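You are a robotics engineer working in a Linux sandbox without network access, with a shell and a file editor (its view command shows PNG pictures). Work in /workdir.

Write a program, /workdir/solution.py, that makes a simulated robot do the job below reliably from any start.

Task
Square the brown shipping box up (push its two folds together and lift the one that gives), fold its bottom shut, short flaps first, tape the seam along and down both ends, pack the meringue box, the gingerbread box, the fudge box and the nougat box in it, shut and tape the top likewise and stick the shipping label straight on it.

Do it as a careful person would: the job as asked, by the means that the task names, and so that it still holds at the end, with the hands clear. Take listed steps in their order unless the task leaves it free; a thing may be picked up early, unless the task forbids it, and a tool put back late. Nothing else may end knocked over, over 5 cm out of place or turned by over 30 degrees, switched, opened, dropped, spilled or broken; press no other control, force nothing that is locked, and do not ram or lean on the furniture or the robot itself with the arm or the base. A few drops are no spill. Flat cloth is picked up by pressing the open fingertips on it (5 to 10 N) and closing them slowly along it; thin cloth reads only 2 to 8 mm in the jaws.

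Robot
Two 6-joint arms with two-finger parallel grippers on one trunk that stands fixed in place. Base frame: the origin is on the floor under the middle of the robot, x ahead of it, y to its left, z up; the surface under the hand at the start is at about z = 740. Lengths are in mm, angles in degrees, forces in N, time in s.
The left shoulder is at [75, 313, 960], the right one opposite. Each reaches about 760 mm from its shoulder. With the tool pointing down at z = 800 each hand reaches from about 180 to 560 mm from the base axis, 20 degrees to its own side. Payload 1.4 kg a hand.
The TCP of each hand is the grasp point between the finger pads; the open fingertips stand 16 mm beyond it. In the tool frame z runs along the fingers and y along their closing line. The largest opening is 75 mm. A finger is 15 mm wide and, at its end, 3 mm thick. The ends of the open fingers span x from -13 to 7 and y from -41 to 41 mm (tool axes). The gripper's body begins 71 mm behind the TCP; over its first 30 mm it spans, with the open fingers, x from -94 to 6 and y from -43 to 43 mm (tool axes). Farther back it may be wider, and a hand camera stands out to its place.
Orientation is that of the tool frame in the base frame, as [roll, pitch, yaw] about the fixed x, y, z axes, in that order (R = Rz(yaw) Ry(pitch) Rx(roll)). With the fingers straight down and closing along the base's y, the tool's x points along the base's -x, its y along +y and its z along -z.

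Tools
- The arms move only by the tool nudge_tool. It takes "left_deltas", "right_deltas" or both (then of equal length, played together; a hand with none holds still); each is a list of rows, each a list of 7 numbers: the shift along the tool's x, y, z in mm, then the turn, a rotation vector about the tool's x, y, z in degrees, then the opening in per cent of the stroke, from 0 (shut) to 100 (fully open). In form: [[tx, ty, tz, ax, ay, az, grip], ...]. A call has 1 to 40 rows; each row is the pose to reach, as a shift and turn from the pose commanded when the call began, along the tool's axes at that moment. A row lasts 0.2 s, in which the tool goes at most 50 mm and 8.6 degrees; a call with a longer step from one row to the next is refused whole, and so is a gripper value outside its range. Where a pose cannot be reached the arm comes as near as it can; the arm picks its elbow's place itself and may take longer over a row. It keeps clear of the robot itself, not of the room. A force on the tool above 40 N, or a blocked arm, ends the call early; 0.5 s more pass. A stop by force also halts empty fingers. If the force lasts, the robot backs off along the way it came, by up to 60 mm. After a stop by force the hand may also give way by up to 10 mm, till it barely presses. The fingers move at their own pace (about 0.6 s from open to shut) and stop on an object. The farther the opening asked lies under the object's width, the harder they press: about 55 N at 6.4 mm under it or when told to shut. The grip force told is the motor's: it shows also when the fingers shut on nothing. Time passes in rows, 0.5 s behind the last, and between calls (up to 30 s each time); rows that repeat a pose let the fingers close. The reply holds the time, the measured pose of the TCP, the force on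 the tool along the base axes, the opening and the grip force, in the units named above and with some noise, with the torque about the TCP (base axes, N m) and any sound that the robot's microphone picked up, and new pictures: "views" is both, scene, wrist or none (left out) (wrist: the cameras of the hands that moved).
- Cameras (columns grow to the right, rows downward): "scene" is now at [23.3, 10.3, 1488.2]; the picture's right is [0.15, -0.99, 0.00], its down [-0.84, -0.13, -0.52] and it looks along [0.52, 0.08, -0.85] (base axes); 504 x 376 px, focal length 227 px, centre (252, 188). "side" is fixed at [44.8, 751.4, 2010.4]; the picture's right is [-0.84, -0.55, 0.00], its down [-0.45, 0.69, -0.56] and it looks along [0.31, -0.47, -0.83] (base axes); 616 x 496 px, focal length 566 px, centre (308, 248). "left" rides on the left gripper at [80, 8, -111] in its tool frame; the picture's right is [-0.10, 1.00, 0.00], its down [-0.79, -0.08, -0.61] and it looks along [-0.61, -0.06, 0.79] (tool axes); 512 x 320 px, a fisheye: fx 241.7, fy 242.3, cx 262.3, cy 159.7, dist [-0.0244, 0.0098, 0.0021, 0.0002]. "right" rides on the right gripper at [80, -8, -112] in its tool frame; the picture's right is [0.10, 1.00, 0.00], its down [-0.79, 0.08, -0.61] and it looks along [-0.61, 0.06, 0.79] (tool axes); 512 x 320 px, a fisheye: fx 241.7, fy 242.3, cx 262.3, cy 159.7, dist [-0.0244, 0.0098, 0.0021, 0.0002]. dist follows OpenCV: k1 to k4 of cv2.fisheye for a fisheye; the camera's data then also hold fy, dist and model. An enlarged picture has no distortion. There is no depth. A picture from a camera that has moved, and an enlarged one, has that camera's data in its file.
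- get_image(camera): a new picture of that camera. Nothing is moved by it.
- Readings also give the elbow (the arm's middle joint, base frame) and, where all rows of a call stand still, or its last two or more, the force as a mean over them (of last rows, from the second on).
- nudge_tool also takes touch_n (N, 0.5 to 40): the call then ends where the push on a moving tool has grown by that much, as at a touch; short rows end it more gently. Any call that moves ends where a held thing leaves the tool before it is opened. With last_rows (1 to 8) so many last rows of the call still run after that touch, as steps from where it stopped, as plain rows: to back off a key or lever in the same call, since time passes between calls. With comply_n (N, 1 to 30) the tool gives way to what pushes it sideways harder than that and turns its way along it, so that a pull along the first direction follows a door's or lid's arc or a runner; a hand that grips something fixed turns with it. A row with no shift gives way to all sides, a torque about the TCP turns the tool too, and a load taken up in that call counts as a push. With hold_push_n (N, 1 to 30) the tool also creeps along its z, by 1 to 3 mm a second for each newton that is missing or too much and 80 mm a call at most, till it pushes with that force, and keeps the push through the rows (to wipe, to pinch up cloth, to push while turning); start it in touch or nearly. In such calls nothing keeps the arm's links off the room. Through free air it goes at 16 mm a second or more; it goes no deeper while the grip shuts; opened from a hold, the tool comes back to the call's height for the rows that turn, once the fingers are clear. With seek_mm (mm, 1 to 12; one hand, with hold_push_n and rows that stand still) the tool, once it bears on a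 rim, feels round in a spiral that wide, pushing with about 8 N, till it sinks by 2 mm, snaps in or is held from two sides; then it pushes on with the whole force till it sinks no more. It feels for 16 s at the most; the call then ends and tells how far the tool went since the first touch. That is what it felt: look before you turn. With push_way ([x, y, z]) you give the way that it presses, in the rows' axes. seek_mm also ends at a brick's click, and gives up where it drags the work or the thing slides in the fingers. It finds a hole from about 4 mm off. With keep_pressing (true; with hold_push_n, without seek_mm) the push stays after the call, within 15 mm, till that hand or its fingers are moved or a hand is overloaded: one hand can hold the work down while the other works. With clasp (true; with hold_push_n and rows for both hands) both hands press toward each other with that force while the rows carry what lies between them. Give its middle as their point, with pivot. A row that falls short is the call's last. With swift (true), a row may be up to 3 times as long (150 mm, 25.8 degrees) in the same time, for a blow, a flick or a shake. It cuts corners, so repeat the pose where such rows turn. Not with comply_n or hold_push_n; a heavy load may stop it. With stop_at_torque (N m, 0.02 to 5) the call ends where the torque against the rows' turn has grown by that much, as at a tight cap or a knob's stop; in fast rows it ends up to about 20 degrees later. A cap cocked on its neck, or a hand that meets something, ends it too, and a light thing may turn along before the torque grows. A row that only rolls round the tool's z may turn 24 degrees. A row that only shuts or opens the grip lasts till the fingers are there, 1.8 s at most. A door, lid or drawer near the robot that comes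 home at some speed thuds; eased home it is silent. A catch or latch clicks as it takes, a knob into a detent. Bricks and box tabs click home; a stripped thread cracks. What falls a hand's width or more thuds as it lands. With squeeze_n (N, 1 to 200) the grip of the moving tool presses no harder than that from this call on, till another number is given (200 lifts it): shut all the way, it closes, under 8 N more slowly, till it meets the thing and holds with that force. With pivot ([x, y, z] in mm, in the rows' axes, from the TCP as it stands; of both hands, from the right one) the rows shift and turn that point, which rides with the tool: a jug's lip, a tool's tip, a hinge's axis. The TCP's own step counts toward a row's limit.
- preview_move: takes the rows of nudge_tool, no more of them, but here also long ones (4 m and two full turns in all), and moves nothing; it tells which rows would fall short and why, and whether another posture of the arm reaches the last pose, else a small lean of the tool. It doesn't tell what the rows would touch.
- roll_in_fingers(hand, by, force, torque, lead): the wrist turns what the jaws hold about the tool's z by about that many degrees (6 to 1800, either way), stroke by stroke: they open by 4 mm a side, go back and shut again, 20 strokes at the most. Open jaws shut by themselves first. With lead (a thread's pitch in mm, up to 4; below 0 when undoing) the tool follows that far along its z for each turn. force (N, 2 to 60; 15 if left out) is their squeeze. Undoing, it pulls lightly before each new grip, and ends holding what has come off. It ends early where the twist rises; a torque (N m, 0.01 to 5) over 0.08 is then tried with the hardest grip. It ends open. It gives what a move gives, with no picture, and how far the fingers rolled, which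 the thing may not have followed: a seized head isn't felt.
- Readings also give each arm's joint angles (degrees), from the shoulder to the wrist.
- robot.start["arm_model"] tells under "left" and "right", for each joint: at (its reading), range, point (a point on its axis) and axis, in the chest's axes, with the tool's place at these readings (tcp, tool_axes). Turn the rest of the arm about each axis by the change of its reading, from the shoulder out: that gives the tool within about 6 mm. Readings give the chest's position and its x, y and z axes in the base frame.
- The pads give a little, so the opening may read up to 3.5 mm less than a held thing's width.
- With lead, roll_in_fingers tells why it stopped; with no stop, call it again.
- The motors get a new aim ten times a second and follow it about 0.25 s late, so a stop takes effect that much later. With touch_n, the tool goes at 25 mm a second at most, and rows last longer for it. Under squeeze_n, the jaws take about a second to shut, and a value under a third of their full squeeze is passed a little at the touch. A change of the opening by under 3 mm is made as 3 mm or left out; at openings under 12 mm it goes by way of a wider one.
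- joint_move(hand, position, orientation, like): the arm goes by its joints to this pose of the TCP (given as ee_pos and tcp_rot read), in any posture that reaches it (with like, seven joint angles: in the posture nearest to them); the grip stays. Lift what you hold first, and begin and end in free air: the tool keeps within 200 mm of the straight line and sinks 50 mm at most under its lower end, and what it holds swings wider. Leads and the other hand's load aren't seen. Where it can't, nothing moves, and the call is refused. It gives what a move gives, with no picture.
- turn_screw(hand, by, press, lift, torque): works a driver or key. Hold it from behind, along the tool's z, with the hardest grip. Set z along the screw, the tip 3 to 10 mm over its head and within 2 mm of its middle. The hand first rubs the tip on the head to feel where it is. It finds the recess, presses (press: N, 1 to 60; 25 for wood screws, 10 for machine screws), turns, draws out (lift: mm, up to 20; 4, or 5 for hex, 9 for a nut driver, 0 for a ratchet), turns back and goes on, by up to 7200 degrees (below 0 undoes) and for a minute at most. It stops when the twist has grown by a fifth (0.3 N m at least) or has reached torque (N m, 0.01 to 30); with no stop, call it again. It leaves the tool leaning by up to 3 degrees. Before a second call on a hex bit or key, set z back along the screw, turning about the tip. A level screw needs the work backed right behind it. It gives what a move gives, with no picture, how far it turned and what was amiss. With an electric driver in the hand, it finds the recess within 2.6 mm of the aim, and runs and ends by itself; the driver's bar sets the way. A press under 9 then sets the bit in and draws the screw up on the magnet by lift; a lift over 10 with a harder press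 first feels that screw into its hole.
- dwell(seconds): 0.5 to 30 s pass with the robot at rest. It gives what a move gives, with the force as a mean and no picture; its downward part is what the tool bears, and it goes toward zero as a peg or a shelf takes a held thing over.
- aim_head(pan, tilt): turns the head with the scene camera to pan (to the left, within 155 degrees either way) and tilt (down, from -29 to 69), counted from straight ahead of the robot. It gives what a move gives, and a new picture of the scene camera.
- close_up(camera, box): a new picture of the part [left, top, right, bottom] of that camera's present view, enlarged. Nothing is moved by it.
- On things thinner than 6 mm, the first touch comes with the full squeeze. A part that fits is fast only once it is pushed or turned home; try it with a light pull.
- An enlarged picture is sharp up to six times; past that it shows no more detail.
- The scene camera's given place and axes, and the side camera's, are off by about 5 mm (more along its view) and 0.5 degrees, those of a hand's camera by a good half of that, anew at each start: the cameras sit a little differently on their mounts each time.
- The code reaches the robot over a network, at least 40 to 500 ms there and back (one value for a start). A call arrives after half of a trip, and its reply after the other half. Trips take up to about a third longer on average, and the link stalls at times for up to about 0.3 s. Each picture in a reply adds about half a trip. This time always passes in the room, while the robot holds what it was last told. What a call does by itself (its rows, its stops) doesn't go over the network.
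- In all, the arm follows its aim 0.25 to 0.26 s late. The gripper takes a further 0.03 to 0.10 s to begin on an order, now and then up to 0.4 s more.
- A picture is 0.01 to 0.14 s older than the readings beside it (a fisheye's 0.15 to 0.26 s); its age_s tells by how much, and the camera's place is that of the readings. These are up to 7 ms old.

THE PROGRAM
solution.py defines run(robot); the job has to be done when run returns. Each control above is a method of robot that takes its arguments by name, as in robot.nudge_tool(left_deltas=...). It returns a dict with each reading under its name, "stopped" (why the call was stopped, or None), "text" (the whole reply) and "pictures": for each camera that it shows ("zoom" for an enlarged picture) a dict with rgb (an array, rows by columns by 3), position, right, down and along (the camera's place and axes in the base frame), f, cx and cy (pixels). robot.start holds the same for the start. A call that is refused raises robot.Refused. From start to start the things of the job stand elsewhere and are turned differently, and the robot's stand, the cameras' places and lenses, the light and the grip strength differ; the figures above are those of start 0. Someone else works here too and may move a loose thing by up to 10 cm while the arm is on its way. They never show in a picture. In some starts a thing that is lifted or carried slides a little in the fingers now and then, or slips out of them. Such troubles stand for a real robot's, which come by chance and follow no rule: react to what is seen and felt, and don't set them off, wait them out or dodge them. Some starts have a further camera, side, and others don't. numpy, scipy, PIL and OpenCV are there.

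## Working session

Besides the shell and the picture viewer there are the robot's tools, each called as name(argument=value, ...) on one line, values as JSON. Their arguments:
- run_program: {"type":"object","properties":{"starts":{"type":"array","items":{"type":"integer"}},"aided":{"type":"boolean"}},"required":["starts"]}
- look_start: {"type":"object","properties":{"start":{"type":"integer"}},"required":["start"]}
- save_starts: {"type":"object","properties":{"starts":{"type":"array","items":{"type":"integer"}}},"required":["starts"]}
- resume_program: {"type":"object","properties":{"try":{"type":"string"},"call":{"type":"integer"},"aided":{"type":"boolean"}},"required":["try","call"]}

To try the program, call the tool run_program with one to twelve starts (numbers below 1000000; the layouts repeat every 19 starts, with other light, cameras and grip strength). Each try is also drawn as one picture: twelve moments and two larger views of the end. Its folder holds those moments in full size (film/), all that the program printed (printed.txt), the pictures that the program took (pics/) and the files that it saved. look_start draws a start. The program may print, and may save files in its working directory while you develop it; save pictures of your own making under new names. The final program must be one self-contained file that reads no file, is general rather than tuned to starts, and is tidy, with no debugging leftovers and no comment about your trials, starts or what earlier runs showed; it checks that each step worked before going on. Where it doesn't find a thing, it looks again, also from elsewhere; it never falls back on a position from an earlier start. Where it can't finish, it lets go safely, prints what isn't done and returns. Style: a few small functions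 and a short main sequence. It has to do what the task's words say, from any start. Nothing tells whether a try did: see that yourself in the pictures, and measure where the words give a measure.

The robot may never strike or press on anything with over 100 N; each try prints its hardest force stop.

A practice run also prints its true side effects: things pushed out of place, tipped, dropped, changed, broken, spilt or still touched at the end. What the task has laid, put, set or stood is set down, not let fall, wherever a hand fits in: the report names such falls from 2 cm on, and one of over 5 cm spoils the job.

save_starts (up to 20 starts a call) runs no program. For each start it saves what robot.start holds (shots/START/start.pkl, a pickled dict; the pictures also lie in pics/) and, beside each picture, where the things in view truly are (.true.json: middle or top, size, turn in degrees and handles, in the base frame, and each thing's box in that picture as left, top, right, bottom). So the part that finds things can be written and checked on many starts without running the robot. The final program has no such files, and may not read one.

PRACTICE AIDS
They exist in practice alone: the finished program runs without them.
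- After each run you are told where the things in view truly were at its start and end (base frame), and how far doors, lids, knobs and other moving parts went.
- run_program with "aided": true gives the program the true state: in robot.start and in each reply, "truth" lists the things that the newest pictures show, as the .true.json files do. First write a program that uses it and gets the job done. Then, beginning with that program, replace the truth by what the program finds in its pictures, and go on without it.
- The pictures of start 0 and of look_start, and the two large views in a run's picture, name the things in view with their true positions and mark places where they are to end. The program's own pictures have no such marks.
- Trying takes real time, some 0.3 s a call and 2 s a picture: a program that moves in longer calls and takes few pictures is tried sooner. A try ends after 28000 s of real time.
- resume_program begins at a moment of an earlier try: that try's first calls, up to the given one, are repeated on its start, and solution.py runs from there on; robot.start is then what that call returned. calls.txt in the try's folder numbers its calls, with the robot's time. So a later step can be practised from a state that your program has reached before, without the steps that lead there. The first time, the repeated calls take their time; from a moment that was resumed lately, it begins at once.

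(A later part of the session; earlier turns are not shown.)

```bash
cd /workdir; wc -l src/*
```

```text
   94 src/a_geom.py
  118 src/b_vision.py
  512 src/c_robot.py
  112 src/d_a_things.py
  145 src/d_b_box.py
  183 src/e_square.py
   63 src/f_clasp.py
  133 src/g_flaps.py
  103 src/h_gun.py
  137 src/i_tape.py
   75 src/j_pack.py
   83 src/k_label.py
   57 src/m_main.py
 1815 total
```

```bash
cd /workdir; cat src/a_geom.py src/b_vision.py
```

```text
"""Square up, tape, pack, close and label a shipping box with two soft arms."""
from collections import namedtuple

import cv2
import numpy as np
from scipy.optimize import least_squares
from scipy.spatial.transform import Rotation

TABLE = 740.0
HANDS = ("left", "right")
X, Y, Z = np.eye(3)
CORNERS = np.array([(x, y, z) for x in (-1, 1) for y in (-1, 1) for z in (-1, 1)])


# ---------------------------------------------------------------- geometry

def unit(v):
    return np.asarray(v, float) / np.linalg.norm(v, axis=-1, keepdims=True)


def frame(origin=(0, 0, 0), axes=np.eye(3)):
    T = np.eye(4)
    T[:3, :3], T[:3, 3] = axes, origin
    return T


def shift(x=0.0, y=0.0, z=0.0):
    return frame((x, y, z))


def turn(axis, degrees, about=(0, 0, 0)):
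    R = cv2.Rodrigues(np.radians(np.asarray(axis, float) * degrees))[0]
    return frame(about - R @ about, R)


def aim(origin, z, x):
    """The frame with this z axis and its x axis as near to x as can be."""
    z = unit(z)
    x = unit(x - z * (z @ x))
    return frame(origin, np.c_[x, np.cross(z, x), z])


def at(T, points):
    return np.asarray(points, float) @ T[:3, :3].T + T[:3, 3]


def inv(T):
    return np.linalg.inv(T)


def rotvec(R):
    return Rotation.from_matrix(R[:3, :3]).as_rotvec(degrees=True)


def apart(A, B):
    """Distance and angle between two frames."""
    return np.linalg.norm(A[:3, 3] - B[:3, 3]), np.linalg.norm(rotvec(inv(A) @ B))


def between(A, B, t):
    T = A @ turn(rotvec(inv(A) @ B), t)
    T[:3, 3] = A[:3, 3] + (B[:3, 3] - A[:3, 3]) * t
    return T


def heading(v):
    return np.degrees(np.arctan2(v[1], v[0]))


def level(degrees):
    return turn(Z, degrees)[:3, 0]


def wrap(degrees, period=360):
    return (degrees + period / 2) % period - period / 2


def sin(degrees):
    return np.sin(np.radians(degrees))


def cos(degrees):
    return np.cos(np.radians(degrees))


def block(T, low, high):
    """A cuboid as (frame at its middle, half sizes), from its corners in the frame T."""
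    low, high = np.array(low, float), np.array(high, float)
    return T @ frame((low + high) / 2), np.abs(high - low) / 2


def placed(T, blocks):
    return [(T @ B, half) for B, half in blocks]


# ---------------------------------------------------------------- pictures

def project(picture, points):
    d = (points - picture["position"]) @ np.array([picture[k] for k in ("right", "down", "along")]).T
    return picture["f"] * d[..., :2] / d[..., 2:] + (picture["cx"], picture["cy"])


def moved(T, picture):
    """The picture with its camera's place and axes carried along by T."""
    axes = {k: T[:3, :3] @ picture[k] for k in ("right", "down", "along")}
    return {**picture, **axes, "position": at(T, picture["position"])}


def tints(picture, grid):
    """The logarithms of red/green, blue/green and brightness at a grid of points; NaN outside the picture."""
    light = np.log(picture["rgb"] + np.float32(8))
    tint = np.dstack([light[..., 0] - light[..., 1], light[..., 2] - light[..., 1], light.mean(2)])
    return cv2.remap(tint, project(picture, grid).astype(np.float32), None, cv2.INTER_LINEAR, borderValue=[np.nan] * 3)


def scale(picture, point):
    """Pixels to the millimetre at a point."""
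    return picture["f"] / ((point - picture["position"]) @ picture["along"])


def hidden(picture, points, blocks):
    """Which points lie behind one of the blocks."""
    covered = np.zeros(len(points), bool)
    for T, half in blocks:
        start = at(inv(T), points)
        way = unit(at(inv(T), picture["position"]) - start) + 1e-9
        ends = np.array([(-half - start) / way, (half - start) / way])
        covered |= ends.max(0).min(1) > np.maximum(ends.min(0).max(1), 0) + 0.3
    return covered


def block_edges(blocks, shortest=10):
    lines = []
    for T, half in blocks:
        for i in np.flatnonzero(2 * half > shortest):
            for signs in ((1, 1), (1, -1), (-1, 1), (-1, -1)):
                lines.append(at(T, [np.insert(signs, i, end) * half for end in (-1, 1)]))
    return lines


def outline(corners):
    return list(zip(corners, np.roll(corners, 1, 0)))


def dotted(lines, spacing=9):
    """Points along lines, and the lines' directions there."""
    points, ways = [], []
    for a, b in lines:
        n = max(1, int(np.linalg.norm(b - a) / spacing))
        points += [a + (b - a) * (i + 0.5) / n for i in range(n)]
        ways += [unit(b - a)] * n
    return np.array(points), np.array(ways)


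class Edges:
    """How strongly a picture shows an edge, for each pixel and each of 12 directions."""

    def __init__(self, picture):
        self.picture, self.widened = picture, {}
        light = np.log(cv2.GaussianBlur(picture["rgb"].astype(np.float32), (0, 0), 0.8) + 12)
        warmth = 2.5 * cv2.GaussianBlur(light[..., 0] - light[..., 2], (0, 0), 0.8)
        down, right = np.gradient(np.dstack([light.mean(2), warmth]), axis=(0, 1))
        self.maps = []
        for angle in np.arange(12) * 15:
            across, along = down * cos(angle) - right * sin(angle), down * sin(angle) + right * cos(angle)
            step = np.maximum(np.abs(across) - np.abs(along), 0).max(2) ** 2
            self.maps.append((step / (step + 0.04 ** 2)).astype(np.float32))

    def read(self, points, ways, slack):
        """Edge strength at points with these directions, if each may be off by slack pixels."""
        if slack not in self.widened:
            square = np.ones((2 * slack + 1,) * 2)
            self.widened[slack] = np.pad([cv2.GaussianBlur(cv2.dilate(m, square), (0, 0), 0.5 + slack / 2)
                                          for m in self.maps], ((0, 0), (1, 1), (1, 1)))
        maps, pixels = self.widened[slack], project(self.picture, points)
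        d = project(self.picture, points + ways) - pixels
        direction = np.rint(np.arctan2(d[..., 1], d[..., 0]) * 12 / np.pi).astype(int) % 12
        u, v = (np.clip(pixels[..., i] + 1.5, 0, maps.shape[2 - i] - 1).astype(int) for i in (0, 1))
        return maps[direction, v, u]


def shown(edges, lines, blocks, slack=2):
    """How well these lines show (0 to 1), as far as the blocks don't hide them."""
    points, ways = dotted(lines, 4)
    seen = ~hidden(edges.picture, points, blocks)
    return edges.read(points, ways, int(slack * scale(edges.picture, points[0])))[seen].sum() / (seen.sum() + 5)


def locate(edges, lines, guess, spread, blocks=(), others=()):
    """The pose near guess at which a model's lines lie best on a picture's edges, and how well (0 to 1).

    spread bounds the shifts along and turns about the model's axes; blocks are the model's own solids
    and others those of the room that may hide it.
    """
    points, ways = dotted(lines)
    seen = ~hidden(edges.picture, at(guess, points), placed(guess, blocks) + list(others))
    if seen.sum() < 10:
        return guess, 0.0
    points, ways = points[seen], ways[seen]
    lever = np.r_[1, 1, 1, np.full(3, np.radians(np.linalg.norm(points, axis=1).mean()))]
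    random, best, reach = np.random.default_rng(0), np.zeros((1, 6)), np.array(spread, float)
    first = int(np.clip(8 * np.prod(1 + reach * lever / 5), 1500, 16000))
    for step, count in ((5, first), (3, min(first, 3000)), (1.5, 1500), (0.7, 800), (0.3, 600)):
        tries = best[random.integers(len(best), size=count)] + random.uniform(-1, 1, (count, 6)) * reach
        R = guess[:3, :3] @ Rotation.from_rotvec(tries[:, 3:], degrees=True).as_matrix()
        some = slice(None, None, 1 + len(points) * count // 2000000)
        fit = edges.read(points[some] @ R.transpose(0, 2, 1) + at(guess, tries[:, None, :3]),
                         ways[some] @ R.transpose(0, 2, 1), int(step * scale(edges.picture, guess[:3, 3]))).mean(1)
        best, reach = tries[np.argsort(-fit)[:count // 100]], np.minimum(reach, 1.5 * step / lever)
    found = best.mean(0)
    return guess @ frame(found[:3]) @ turn(found[3:], 1), fit.max()
```

```bash
cd /workdir; cat src/c_robot.py
```

```text
# ---------------------------------------------------------------- the arms

JOINTS = [0, 1, 3, 4, 5, 6]                           # the readings that belong to real joints
STIFFNESS = np.radians([80, 80, 80, 12, 12, 12]) * 1000  # N mm per degree
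FRICTION = np.array([0.3, 0.9, 0.9, 0.9, 0.9, 0.7])   # degrees by which a joint trails its command
HOME = np.array([0.0, 0, 90, 0, 90, 0])               # upper arm upright, hand straight ahead
PARKED = np.array([-42.0, 0, 95, 75, 90, 0])
SHOWN = np.array([[26, 54, 48, 79, 90, 35], [-17, 40, 66, 75, 38, -102], [-27, 36, 70, 67, 42, 16],
                  [-39, 6, 125, 54, 45, 1], [1, 1, 103, 76, 90, 44], [8, -23, 131, 43, 36, -66],
                  [6, -43, 159, 13, 36, -87], [44, -10, 153, -38, 56, -68], [24, 21, 115, -27, 39, -56],
                  [20, 30, 90, 35, 50, -30]], float)   # postures in which the head sees both fingertips
TIP = 16.0                                            # a hand's frame lies this far beyond the TCP
FREE = np.zeros(3)
OTHER, WAYS = {"left": "right", "right": "left"}, {"left": 1, "right": -1}
ROOM = [block(np.eye(4), (100, -900, 0), (1000, 900, TABLE + 75)),   # what lies on the table, and the easel behind
        block(shift(630, 0, TABLE) @ turn(Y, 30), (0, -450, 0), (300, 450, 300))]
TRUNK = [block(np.eye(4), (-100, -420, 0), (125, 420, 835)), block(np.eye(4), (-40, -35, 0), (30, 35, 1600)),
         *(block(shift(y=y), (0, -80, 0), (105, 80, 930)) for y in (-313, 313))]
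BULK = np.array([(0, 0, -186, 85), (85, 0, -130, 40), (-45, 67, -102, 34), (-45, -67, -102, 34)])   # kept off the trunk


class Miss(Exception):
    """A step didn't work."""


def check(condition, trouble):
    if not condition:
        raise Miss(trouble)


def hand(tip, toward=0, pitch=90, roll=0, lean=0):
    """A hand frame whose fingers point along this heading and so far down, leaning to the right.

    Unrolled, the camera is below the hand; a roll of 90 takes it to the left.
    """
    return frame(tip) @ turn(Z, toward) @ turn(X, lean) @ turn(Y, 90 + pitch) @ turn(Z, roll)


def hand_blocks(T, opening=75):
    """The room that a hand takes up."""
    side = opening / 2
    return [block(T, low, high) for low, high in (
        ((-30, -side - 8, -35), (6, side + 8, 0)), ((-65, -side - 18, -60), (6, side + 18, -35)),
        ((-100, -side - 42, -125), (8, side + 42, -60)), ((-80, -36, -250), (0, 36, -125)),
        ((0, -25, -160), (112, 25, -105)))]


def hand_balls(opening):
    """Balls (x, y, z, radius) that cover a hand."""
    finger = np.array([(0, 1, -4, 5), (-6, 3, -20, 9), (0, 5, -38, 7), (-31, 5, -39, 8), (-45, 8, -55, 10),
                       (-4, 12, -72, 11), (-85, 10, -82, 14)]) + (0, opening / 2, 0, 0)
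    side = np.vstack([finger, (-80, 30, -105, 18), (-45, 30, -105, 18), (-10, 30, -105, 18)])
    return np.vstack([side, side * (1, -1, 1, 1), (-45, 0, -140, 40), (25, 0, -150, 10), (50, 0, -145, 10),
                      (88, 0, -130, 26)])


def carried(T, balls):
    return np.c_[at(T, balls[:, :3]), balls[:, 3]]


def clearance(balls, blocks):
    """The least gap between balls and blocks; below 0 where they overlap."""
    gaps = [np.inf]
    for T, half in blocks:
        d = np.abs((balls[:, :3] - T[:3, 3]) @ T[:3, :3]) - half
        gaps.append((np.linalg.norm(np.maximum(d, 0), axis=1) + np.minimum(d.max(1), 0) - balls[:, 3]).min())
    return min(gaps)


def easiest(options, trouble):
    """The earliest of the options that gives about as little trouble as any."""
    best = (np.inf, None)
    for i, option in enumerate(options):
        if best[0] > 8 * i / len(options):
            best = min(best, (trouble(option) + 8 * i / len(options), i))
    log("easiest", best[1], [o for o in options[best[1]] if np.ndim(o) == 0] if isinstance(options[0], tuple) else options[best[1]] if np.ndim(options[0]) == 0 else "", round(best[0], 1))
    return options[best[1]]


class Arm:
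    """One arm: its geometry, how far it truly is from its readings, and what it was last told."""

    def __init__(self, start, side):
        model, chest = start["arm_model"][side], np.array(start["chest position"])
        self.zero, self.limits = np.array(model["at"])[JOINTS], (np.array(model["range"])[JOINTS] + (1, -1)).T
        self.pivots, self.axes = np.array(model["point"])[JOINTS] + chest, unit(np.array(model["axis"])[JOINTS])
        self.tool = aim(model["tcp"] + chest, *np.array(model["tool_axes"])[[2, 0]])
        self.home = self.chain(HOME)
        self.error = np.zeros(9)                      # joint offsets and a shift of the shoulder
        self.read = self.goal = self.told = np.array(start[side + "_joint angles"])[JOINTS]
        self.lead, self.bias = np.zeros(6), np.zeros(6)
        self.push, self.trim, self.grip = np.zeros(3), np.zeros(3), 100.0
        self.camera = moved(inv(self.chain(self.read)[0]), start["pictures"][side])
        self.hold()

    def hold(self, name=None, grasp=np.eye(4), balls=(), load=(FREE, 0), point=FREE):
        """Note what the hand holds, and in which grasp.

        In the thing's frame, balls cover it, load is its middle and weight, and point where it pushes.
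        """
        self.thing, self.grasp, self.held = name, grasp, carried(inv(grasp), np.reshape(balls, (-1, 4)))
        self.load, self.point = (at(inv(grasp), load[0]), load[1]), at(inv(grasp), point)

    def chain(self, q):
        """The TCP's frame, the joints' places and their axes, as the robot reckons them."""
        T, pivots, axes = np.eye(4), [], []
        for pivot, axis, angle in zip(self.pivots, self.axes, q - self.zero):
            pivots.append(at(T, pivot))
            axes.append(T[:3, :3] @ axis)
            T = T @ turn(axis, angle, pivot)
        return T @ self.tool, np.array(pivots), np.array(axes)

    def pose(self, q):
        """Where the hand truly is at these readings."""
        return frame(self.error[6:]) @ self.chain(q + self.error[:6])[0] @ shift(z=TIP)

    def jacobian(self, q, point):
        """How far a point of the hand moves for a degree of each joint."""
        T, pivots, axes = self.chain(q + self.error[:6])
        return np.radians(np.cross(axes, at(T, TIP * Z + point) - pivots)).T

    def solve(self, T):
        """The readings that put the hand at T, and by how much T lies beyond the arm's length."""
        home, (base, shoulder, elbow, pitch, yaw, roll), axes = self.home
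        motion, hand_way = frame(-self.error[6:]) @ T @ inv(home @ shift(z=TIP)), axes[0, 2]
        wrist = at(motion, (yaw[0], roll[1], roll[2])) - base
        down, left, spin = Rotation.from_matrix((turn(Z, -heading(wrist)) @ motion)[:3, :3]).as_euler("YZX", True)
        upper, fore, span = (complex(v[0], v[2]) for v in (
            elbow - shoulder, pitch - elbow, (np.hypot(*wrist[:2]), 0, wrist[2]) + base - shoulder
            - (yaw - pitch)[0] * np.array([cos(down), 0, -sin(down)])))
        bend = np.arccos(np.clip((abs(span) ** 2 - abs(upper) ** 2 - abs(fore) ** 2) / abs(2 * upper * fore), -1, 1))
        first = np.angle((abs(upper) + abs(fore) * np.exp(-1j * bend)) * upper / span, True)
        second = np.degrees(bend) + np.angle(fore / upper, True)
        q = HOME + (hand_way * heading(wrist), first, second, down - first - second, -hand_way * left, hand_way * spin)
        return q - self.error[:6], max(abs(span) - abs(upper) - abs(fore) + 4, 0)

    def strain(self, path):
        """How ill a list of poses suits the arm: 0 if all are easy, over 14 if one can't be reached."""
        worst = 0
        for T in np.reshape(path, (-1, 4, 4)):
            q, beyond = self.solve(T)
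            room = np.minimum(q - self.limits[0], self.limits[1] - q).min()
            gap = clearance(carried(T, BULK), TRUNK)
            worst = max(worst, beyond + max(13 - room, 0) + max(-gap, 0))
        return worst

    def give(self, q):
        """How far the soft joints must be told beyond q to bear the load and push as wanted."""
        middle, weight = self.load
        return np.degrees(self.push @ self.jacobian(q, self.point) + weight * self.jacobian(q, middle)[2]) / STIFFNESS

    def firmer(self, most):
        """The push, up to most, that takes up the better part of what the tip lags behind its goal."""
        J = self.jacobian(self.goal, self.point)
        softness = J * np.degrees(1 / STIFFNESS) @ J.T + np.eye(3)
        push = self.push + 0.8 * np.linalg.solve(softness, at(self.pose(self.goal) - self.pose(self.read), self.point))
        return push * min(1, most / (np.linalg.norm(push) + 1e-9))

    def catch_up(self, force, most):
        """Trim the push, up to most, by what the tip lags behind its goal across the force; returns that lag."""
        J = self.jacobian(self.goal, self.point)
        across = np.eye(3) - np.outer(force, force) / (force @ force + 1e-9)
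        lag = across @ at(self.pose(self.goal) - self.pose(self.read), self.point)
        self.trim = across @ (self.trim + 0.7 * np.linalg.solve(J * np.degrees(1 / STIFFNESS) @ J.T + np.eye(3), lag))
        self.trim *= min(1, most / (np.linalg.norm(self.trim) + 1e-9))
        return np.linalg.norm(lag)

    def command(self, q):
        """The command that brings the arm to q, ahead of it by the joints' friction."""
        self.lead, self.goal = np.clip(self.lead + 6 * (q - self.goal), -FRICTION, FRICTION), q
        return np.clip(q + self.lead + self.bias + self.give(q), *self.limits)

    def balls(self, q, opening=None):
        T, pivots, _ = self.chain(q + self.error[:6])
        links = np.vstack([np.linspace(pivots[1:3], pivots[2:4], 7).reshape(-1, 3), pivots[4:]])
        own = carried(T @ shift(z=TIP), np.vstack([hand_balls(0.75 * self.grip if opening is None else opening), self.held]))
        return carried(frame(self.error[6:]), np.vstack([np.c_[links, np.full(len(links), 44)], own]))

    def blocks(self):
        pivots = self.chain(self.read + self.error[:6])[1] + self.error[6:]
        links = [block(aim(a, b - a, X + Y), (-42, -42, -35), (42, 42, np.linalg.norm(b - a) + 35))
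                 for a, b in zip(pivots[1:5], pivots[2:])]
        return links + hand_blocks(self.pose(self.read), 0.75 * self.grip)


class Rig:
    """The robot, moved by true poses of its fingertips."""

    def __init__(self, robot):
        self.robot, self.last = robot, robot.start
        self.arms = {side: Arm(robot.start, side) for side in HANDS}
        self.camera, self.camera_error = robot.start["pictures"]["scene"], np.eye(4)
        self.places, self.shapes, self.rooms = {}, {}, {}   # by name, a thing's frame, its shape and the blocks round it
        self.sounds, self.berths = "", list(BERTHS)

    def remember(self, name, T, shape, room=None):
        self.places[name], self.shapes[name], self.rooms[name] = T, shape, placed(T, room or shape.solids)
        return T

    def around(self, *but):
        """The blocks round the things on the table."""
        return [b for name, blocks in self.rooms.items() if name not in but for b in blocks]

    def note(self, reply):
        self.last = reply
        self.sounds += "".join(line for line in reply["text"].splitlines() if "heard" in line)
        for side, arm in self.arms.items():
            arm.read = np.array(reply[side + "_joint angles"])[JOINTS]
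        return reply

    def pose(self, side):
        return self.arms[side].pose(self.arms[side].read)

    def goal(self, side):
        return self.arms[side].pose(self.arms[side].goal)

    def opening(self, side):
        return self.last[side + "_opening"]

    def anchor(self, side):
        """Tell the arm to stay where it is, so that its command is known."""
        arm = self.arms[side]
        q = arm.read
        T = arm.chain(q)[0]
        angles = Rotation.from_matrix(T[:3, :3]).as_euler("xyz", degrees=True)
        self.note(self.robot.joint_move(hand=side, position=T[:3, 3].tolist(), orientation=angles.tolist()))
        arm.told = arm.goal = q
        arm.lead, arm.bias, arm.push = np.zeros(6), np.zeros(6), np.zeros(3)

    def play(self, commands, **options):
        """Send equally long lists of joint commands as rows, split where a step is too long."""
        rows = {side: [] for side in commands}
        for step in zip(*commands.values()):
            ends = {side: ((rows[side] or [self.arms[side].told])[-1], q) for side, q in zip(commands, step)}
            size = max(np.max(np.array(apart(*map(self.arms[side].pose, pair))) / (46, 7.8))
                       for side, pair in ends.items())
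            for side, (a, b) in ends.items():
                rows[side] += list(np.linspace(a, b, int(size) + 2)[1:])
        for first in range(0, len(rows[side]), 40):
            deltas = {}
            for side in rows:
                arm, part = self.arms[side], rows[side][first:first + 40]
                base = inv(arm.chain(arm.told)[0])
                deltas[side + "_deltas"] = [[*D[:3, 3].tolist(), *rotvec(D).tolist(), arm.grip]
                                            for D in (base @ arm.chain(q)[0] for q in part)]
                arm.told = part[-1]
            reply = self.note(self.robot.nudge_tool(**deltas, **options))
            if reply["stopped"] or "short" in reply["text"]:
                log("STOP", reply["stopped"], [line for line in reply["text"].splitlines() if "short" in line])
                for side in rows:
                    self.anchor(side)
                return check(not reply["stopped"], reply["stopped"])

    def move(self, paths, speed=150, push=None):
        """Take the hands through their lists of poses, straight from one to the next, at speed mm/s.

        push gives for a hand the force that its tip is to exert by the end of the first leg.
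        """
        paths = {side: [self.goal(side), *np.reshape(path, (-1, 4, 4))] for side, path in paths.items()}
        commands = {side: [] for side in paths}
        for leg in zip(*(zip(path, path[1:]) for path in paths.values())):
            size = max(max(far, 5 * angle) for far, angle in (apart(*ends) for ends in leg))
            count = max(int(size / (0.2 * speed)) + 1, 4 if push else 1)
            for side, ends in zip(paths, leg):
                arm = self.arms[side]
                pushes = np.linspace(arm.push, (push or {}).get(side, arm.push), count + 1)
                for i in range(1, count + 1):
                    q, miss = arm.solve(between(*ends, i / count))
                    if miss > 2 or (q < arm.limits[0]).any() or (q > arm.limits[1]).any():
                        unreach(side, round(miss), q)
                    q = np.clip(q, *arm.limits)
                    arm.push = pushes[i]
                    commands[side].append(arm.command(q))
            push = None
        self.play(commands)

    def reach(self, poses, forces=None, most=6, within=3, speed=40):
        """Move to poses, pushing up to most newtons harder till the tips are within so many mm of them.

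        forces gives for a hand the force with which it bears on the work: that way the work stops it.
        """
        forces = {side: np.array((forces or {}).get(side, FREE), float) for side in poses}
        for _ in range(4):
            self.move(poses, speed, {side: forces[side] + self.arms[side].trim for side in poses})
            if max([self.arms[side].catch_up(forces[side], most) for side in poses]) < within:
                return True
        return False

    def touch(self, poses):
        """Lower the hands step by step till they stall on what lies at about these poses; returns how far above those."""
        heights, before = {}, dict.fromkeys(poses, np.inf)
        for z in range(-4, -35, -6):
            going = {side: T for side, T in poses.items() if side not in heights}
            self.move({side: [shift(z=z) @ T] * 2 for side, T in going.items()}, 30)
            for side, T in going.items():
                height = self.pose(side)[2, 3] - T[2, 3]
                if height > z + 7 and height > before[side] - 2:
                    heights[side] = height
                before[side] = height
            if len(heights) == len(poses):
                self.move({side: shift(z=heights[side]) @ T for side, T in poses.items()}, 30)
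                log("touch", z, {side: round(float(h), 1) for side, h in heights.items()})
                return heights
        raise Miss("the fingers touch nothing")

    def bear(self, poses, forces):
        """Push on what lies at about these poses, and stay where that stops the hands; returns their shifts from the poses."""
        self.move(poses, 30, {side: forces[side] * Z / 2 for side in poses})
        self.move({side: [T] * 2 for side, T in poses.items()}, 30, forces)
        shifts = {side: frame(self.pose(side)[:3, 3] - T[:3, 3]) for side, T in poses.items()}
        log("bear", {side: S[:3, 3] for side, S in shifts.items()})
        self.move({side: shifts[side] @ T for side, T in poses.items()}, 30)
        return shifts

    def press(self, side, force):
        """Stay, and push with this force."""
        self.arms[side].trim = FREE
        self.move({side: self.goal(side)}, push={side: force})

    def ease(self, paths, speed=60):
        """Move, and stop pushing."""
        for side in paths:
            self.arms[side].trim = FREE
        self.move(paths, speed, dict.fromkeys(paths, FREE))

    def trouble(self, side, poses, blocks, opening):
        """How ill these poses suit the arm, and how much too near to the blocks they take it."""
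        arm = self.arms[side]
        gap = min(clearance(arm.balls(arm.solve(T)[0], opening), blocks) for T in poses)
        return arm.strain(poses) + max(12 - gap, 0)

    def swing(self, postures):
        """Take the arms to these joint angles, each joint at an even pace."""
        count = int(max(np.abs(q - self.arms[side].goal).max() for side, q in postures.items()) / 6) + 1
        steps = {side: np.linspace(self.arms[side].goal, q, count + 1)[1:] for side, q in postures.items()}
        self.play({side: [self.arms[side].command(q) for q in steps[side]] for side in steps})

    def route(self, side, end):
        """Joint angles on the way to end that keep clear of the things, the other arm and the trunk."""
        arm, other = self.arms[side], self.arms[OTHER[side]]
        blocks, others = ROOM + self.around(), other.balls(other.goal)

        def gap(q):
            balls = arm.balls(q)
            to_other = np.linalg.norm(balls[:, None, :3] - others[:, :3], axis=2) - balls[:, 3:] - others[:, 3]
            return min(clearance(balls, blocks), to_other.min() - 10, clearance(balls[13:], TRUNK) - 5)

        def steps(vias):
            stops = [arm.goal, *vias, end]
            return np.vstack([np.linspace(a, b, int(np.abs(b - a).max() / 5) + 2)[1:] for a, b in zip(stops, stops[1:])])

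        def cost(vias):
            path = steps(vias)
            gone = np.cumsum(np.abs(np.diff(path, axis=0, prepend=[arm.goal]))[:, :4].max(1))
            wanted = np.minimum(30, np.minimum(first + gone, last + gone[-1] - gone)) - 3
            return sum(max(want - gap(q), 0) for want, q in zip(wanted, path)), len(path)

        first, last, random = gap(arm.goal), gap(end), np.random.default_rng(0)
        line, best = np.linspace(arm.goal, end, 6)[[1, 4]], ((np.inf, 0), None)
        for i in range(150):
            vias = line - 9 * i * np.array([0, 1, 0, -0.5, 0, 0]) if i < 5 else best[1] + random.normal(0, 7, (2, 6))
            vias = np.clip(vias, *arm.limits)
            best = min(best, (cost(vias), vias), key=lambda b: b[0][0] + b[0][1] / 4)
            if best[0][0] < 4:
                break
        if i > 5: log("route", side, i, best[0], first, last)
        return steps(best[1])

    def travel(self, targets):
        """Take each hand in turn through free air to a pose, or to joint angles."""
        for side, target in targets.items():
            arm = self.arms[side]
            if np.ndim(target) == 2 and arm.strain(target) > 13: unreach(side, "travel", *arm.solve(target))
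            end = np.clip(arm.solve(target)[0] if np.ndim(target) == 2 else target, *arm.limits)
            arm.push = arm.trim = FREE
            self.play({side: [arm.command(q) for q in self.route(side, end)]})

    def park(self, *sides):
        self.travel({side: PARKED for side in sides or HANDS if np.abs(self.arms[side].goal - PARKED).max() > 1})

    def withdraw(self):
        """Stop pushing, let go of all that isn't carried, lift the hands clear and park them."""
        for side, arm in sorted(self.arms.items(), key=lambda item: bool(item[1].thing)):
            if np.abs(arm.goal - PARKED).max() > 1:
                self.anchor(side)
                if self.opening(side) < 8 and arm.thing != LABEL:
                    arm.hold()
                if not arm.thing:
                    self.grip({side: min(self.opening(side) + 12, 75)})
                T = self.pose(side)
                T = T @ shift(z=-50 * (T[2, 2] > -0.65 and not arm.thing))
                self.ease({side: [T, shift(z=150) @ T]})
                self.park(side)

    def settle(self, *sides):
        """In free air, correct the commands till the hands stand where they should."""
        for _ in range(4):
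            commands = {}
            for side in sides:
                arm = self.arms[side]
                miss = arm.goal - arm.read
                if apart(self.pose(side), self.goal(side))[0] > 1.5 or np.abs(miss).max() > 0.7:
                    off = np.abs(miss) > 0.15
                    lead = np.where(off, FRICTION * np.sign(miss), arm.lead)
                    q = arm.told + off * (miss + 0.8 * (lead - arm.lead) * (lead * arm.lead <= 0))
                    arm.lead, arm.bias = lead, q - arm.goal - lead - arm.give(arm.goal)
                    commands[side] = [np.clip(q, *arm.limits)] * 2
            if not commands:
                return
            self.play(commands)

    def grip(self, openings, squeeze=200):
        """Open or shut the fingers to so many millimetres."""
        for side, opening in openings.items():
            self.arms[side].grip = float(np.clip(opening / 0.75, 0, 100))
        self.play({side: [self.arms[side].told] * 4 for side in openings}, squeeze_n=squeeze)

    def rest(self, seconds=0.6):
        self.note(self.robot.dwell(seconds=seconds))

    def look(self, point, radius, side=None):
        """A close-up of what lies within radius of a point, from the head or from the hand on one side."""
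        point, error, view = np.array(point, float), self.camera_error, moved(self.camera_error, self.camera)
        if side:
            arm, tcp = self.arms[side], self.pose(side) @ shift(z=-TIP)
            error, view = tcp @ inv(arm.chain(arm.read)[0]), moved(tcp, arm.camera)
        size, pixel = np.array(view["rgb"].shape[1::-1]), project(view, point)
        half = np.minimum(size / size[1] * radius * scale(view, point), size / 2).astype(int)
        if side:
            off = (pixel - size / 2) / view["f"]
            pixel = size / 2 + view["f"] * unit(off) * np.arctan(np.linalg.norm(off))
        middle = np.clip(pixel, half, size - half).astype(int)
        reply = self.robot.close_up(camera=side or "scene", box=np.r_[middle - half, middle + half].tolist())
        return moved(error, reply["pictures"]["zoom"])

    def blocks(self):
        """The parts of the robot that may hide something from the head."""
        return [block(np.eye(4), (0, -420, 0), (168, 420, 835))] + [b for arm in self.arms.values() for b in arm.blocks()]


# ---------------------------------------------------------------- calibration

def finger_corners(side, opening):
    """The corners of the last 36 mm of a finger in the hand's frame: four at its tip, then four behind."""
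    section = np.array([[5, 0, 0], [-6, 0, 0], [5, 2.5, 0], [-6, 2, 0],
                        [5.5, 0, -36], [-37, 0, -36], [5.5, 9.5, -36], [-37, 9, -36]])
    return (section + (0, opening / 2, 0)) * (1, side, 1)


def finger_match(picture, corners, reach):
    """How well a dark finger with these corners fits, for every shift of up to reach pixels."""
    pixels = project(picture, corners)
    low = np.floor(pixels.min(0)).astype(int) - 8
    size = np.ceil(pixels.max(0)).astype(int) + 8 - low
    shape, root = np.zeros(size[::-1] * 3, np.uint8), np.ones(size[::-1], np.uint8)
    cv2.fillConvexPoly(shape, cv2.convexHull((((pixels - low) * 3 + 1) * 16).astype(np.int32)), 255, shift=4)
    cv2.fillConvexPoly(root, cv2.convexHull((pixels[4:] - low).astype(np.int32)), 0)
    shape = cv2.GaussianBlur(cv2.resize(shape, tuple(size), interpolation=cv2.INTER_AREA) / 255, (0, 0), 1)
    weight = np.clip(cv2.distanceTransform(root, cv2.DIST_L2, 3) / 8 - 0.5, 0, 1)
    outline = (-np.dstack(np.gradient(shape)) * weight[..., None]).astype(np.float32)
    slope = np.dstack(np.gradient(cv2.GaussianBlur(np.log(picture["rgb"].max(2) + np.float32(10)), (0, 0), 0.8)))
    slope /= np.linalg.norm(slope, axis=2, keepdims=True) + 0.1
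    window = cv2.warpAffine(slope, np.c_[np.eye(2), reach - low], tuple(size + 2 * reach))
    return cv2.matchTemplate(window, outline, cv2.TM_CCORR) / np.linalg.norm(outline, axis=2).sum()


def find_fingertips(picture, T, opening, reach, slack):
    """The pixels of both fingertips, sought within reach mm of the pose T; None if they don't show."""
    reach, slack = (int(mm * scale(picture, T[:3, 3])) for mm in (reach, slack))
    fingers = [at(T, finger_corners(side, opening)) for side in (-1, 1)]
    fits = [finger_match(picture, corners, reach + slack) for corners in fingers]
    both = sum(cv2.dilate(fit, np.ones((2 * slack + 1,) * 2)) for fit in fits)[slack:-slack, slack:-slack]
    u, v = cv2.minMaxLoc(cv2.GaussianBlur(both, (0, 0), 2))[3]
    peaks = [cv2.minMaxLoc(fit[v:v + 2 * slack + 1, u:u + 2 * slack + 1]) for fit in fits]
    if min(peak[1] for peak in peaks) < 0.33:
        return None
    return np.array([project(picture, corners[:4].mean(0)) + peak[3] + (u, v) - reach - slack
                     for corners, peak in zip(fingers, peaks)])


def fit_arm(arm, views):
    """Find an arm's errors from (readings, opening, picture) views of its fingertips; True if they agree."""
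    def misses(error):
        arm.error, found = error, []
        for q, opening, picture, pixels in seen:
            tips = at(arm.pose(q), [finger_corners(side, opening)[:4].mean(0) for side in (-1, 1)])
            miss = (project(picture, tips) - pixels) / scale(picture, tips[0])
            found += [miss.mean(0), (miss[0] - miss[1]) / 0.6]
        return np.concatenate(found + [error / (1, 1.5, 1.5, 4, 3, 3, 20, 10, 8)])

    for reach, slack in ((38, 5), (12, 3), (4, 2)):
        seen = [(q, opening, picture, find_fingertips(picture, arm.pose(q), opening, reach, slack))
                for q, opening, picture in views]
        seen = [view for view in seen if view[3] is not None]
        fit = least_squares(misses, arm.error, loss="soft_l1")
        arm.error = fit.x
    log("cal", len(seen), fit.fun[:-9].std(), fit.x)
    return len(seen) >= 6 and np.median(np.abs(fit.fun)) < 1.5


def calibrate(rig, side):
    """Show a hand to the head in several postures, and learn how far it is from its readings."""
    views = []
    rig.grip({side: 75})
    for q in SHOWN:
        rig.swing({side: q})
        rig.rest()
        views.append((rig.arms[side].read, rig.opening(side), rig.look(rig.pose(side)[:3, 3], 80)))
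    rig.swing({side: PARKED})
    check(fit_arm(rig.arms[side], views), f"the {side} fingertips can't be made out")
```

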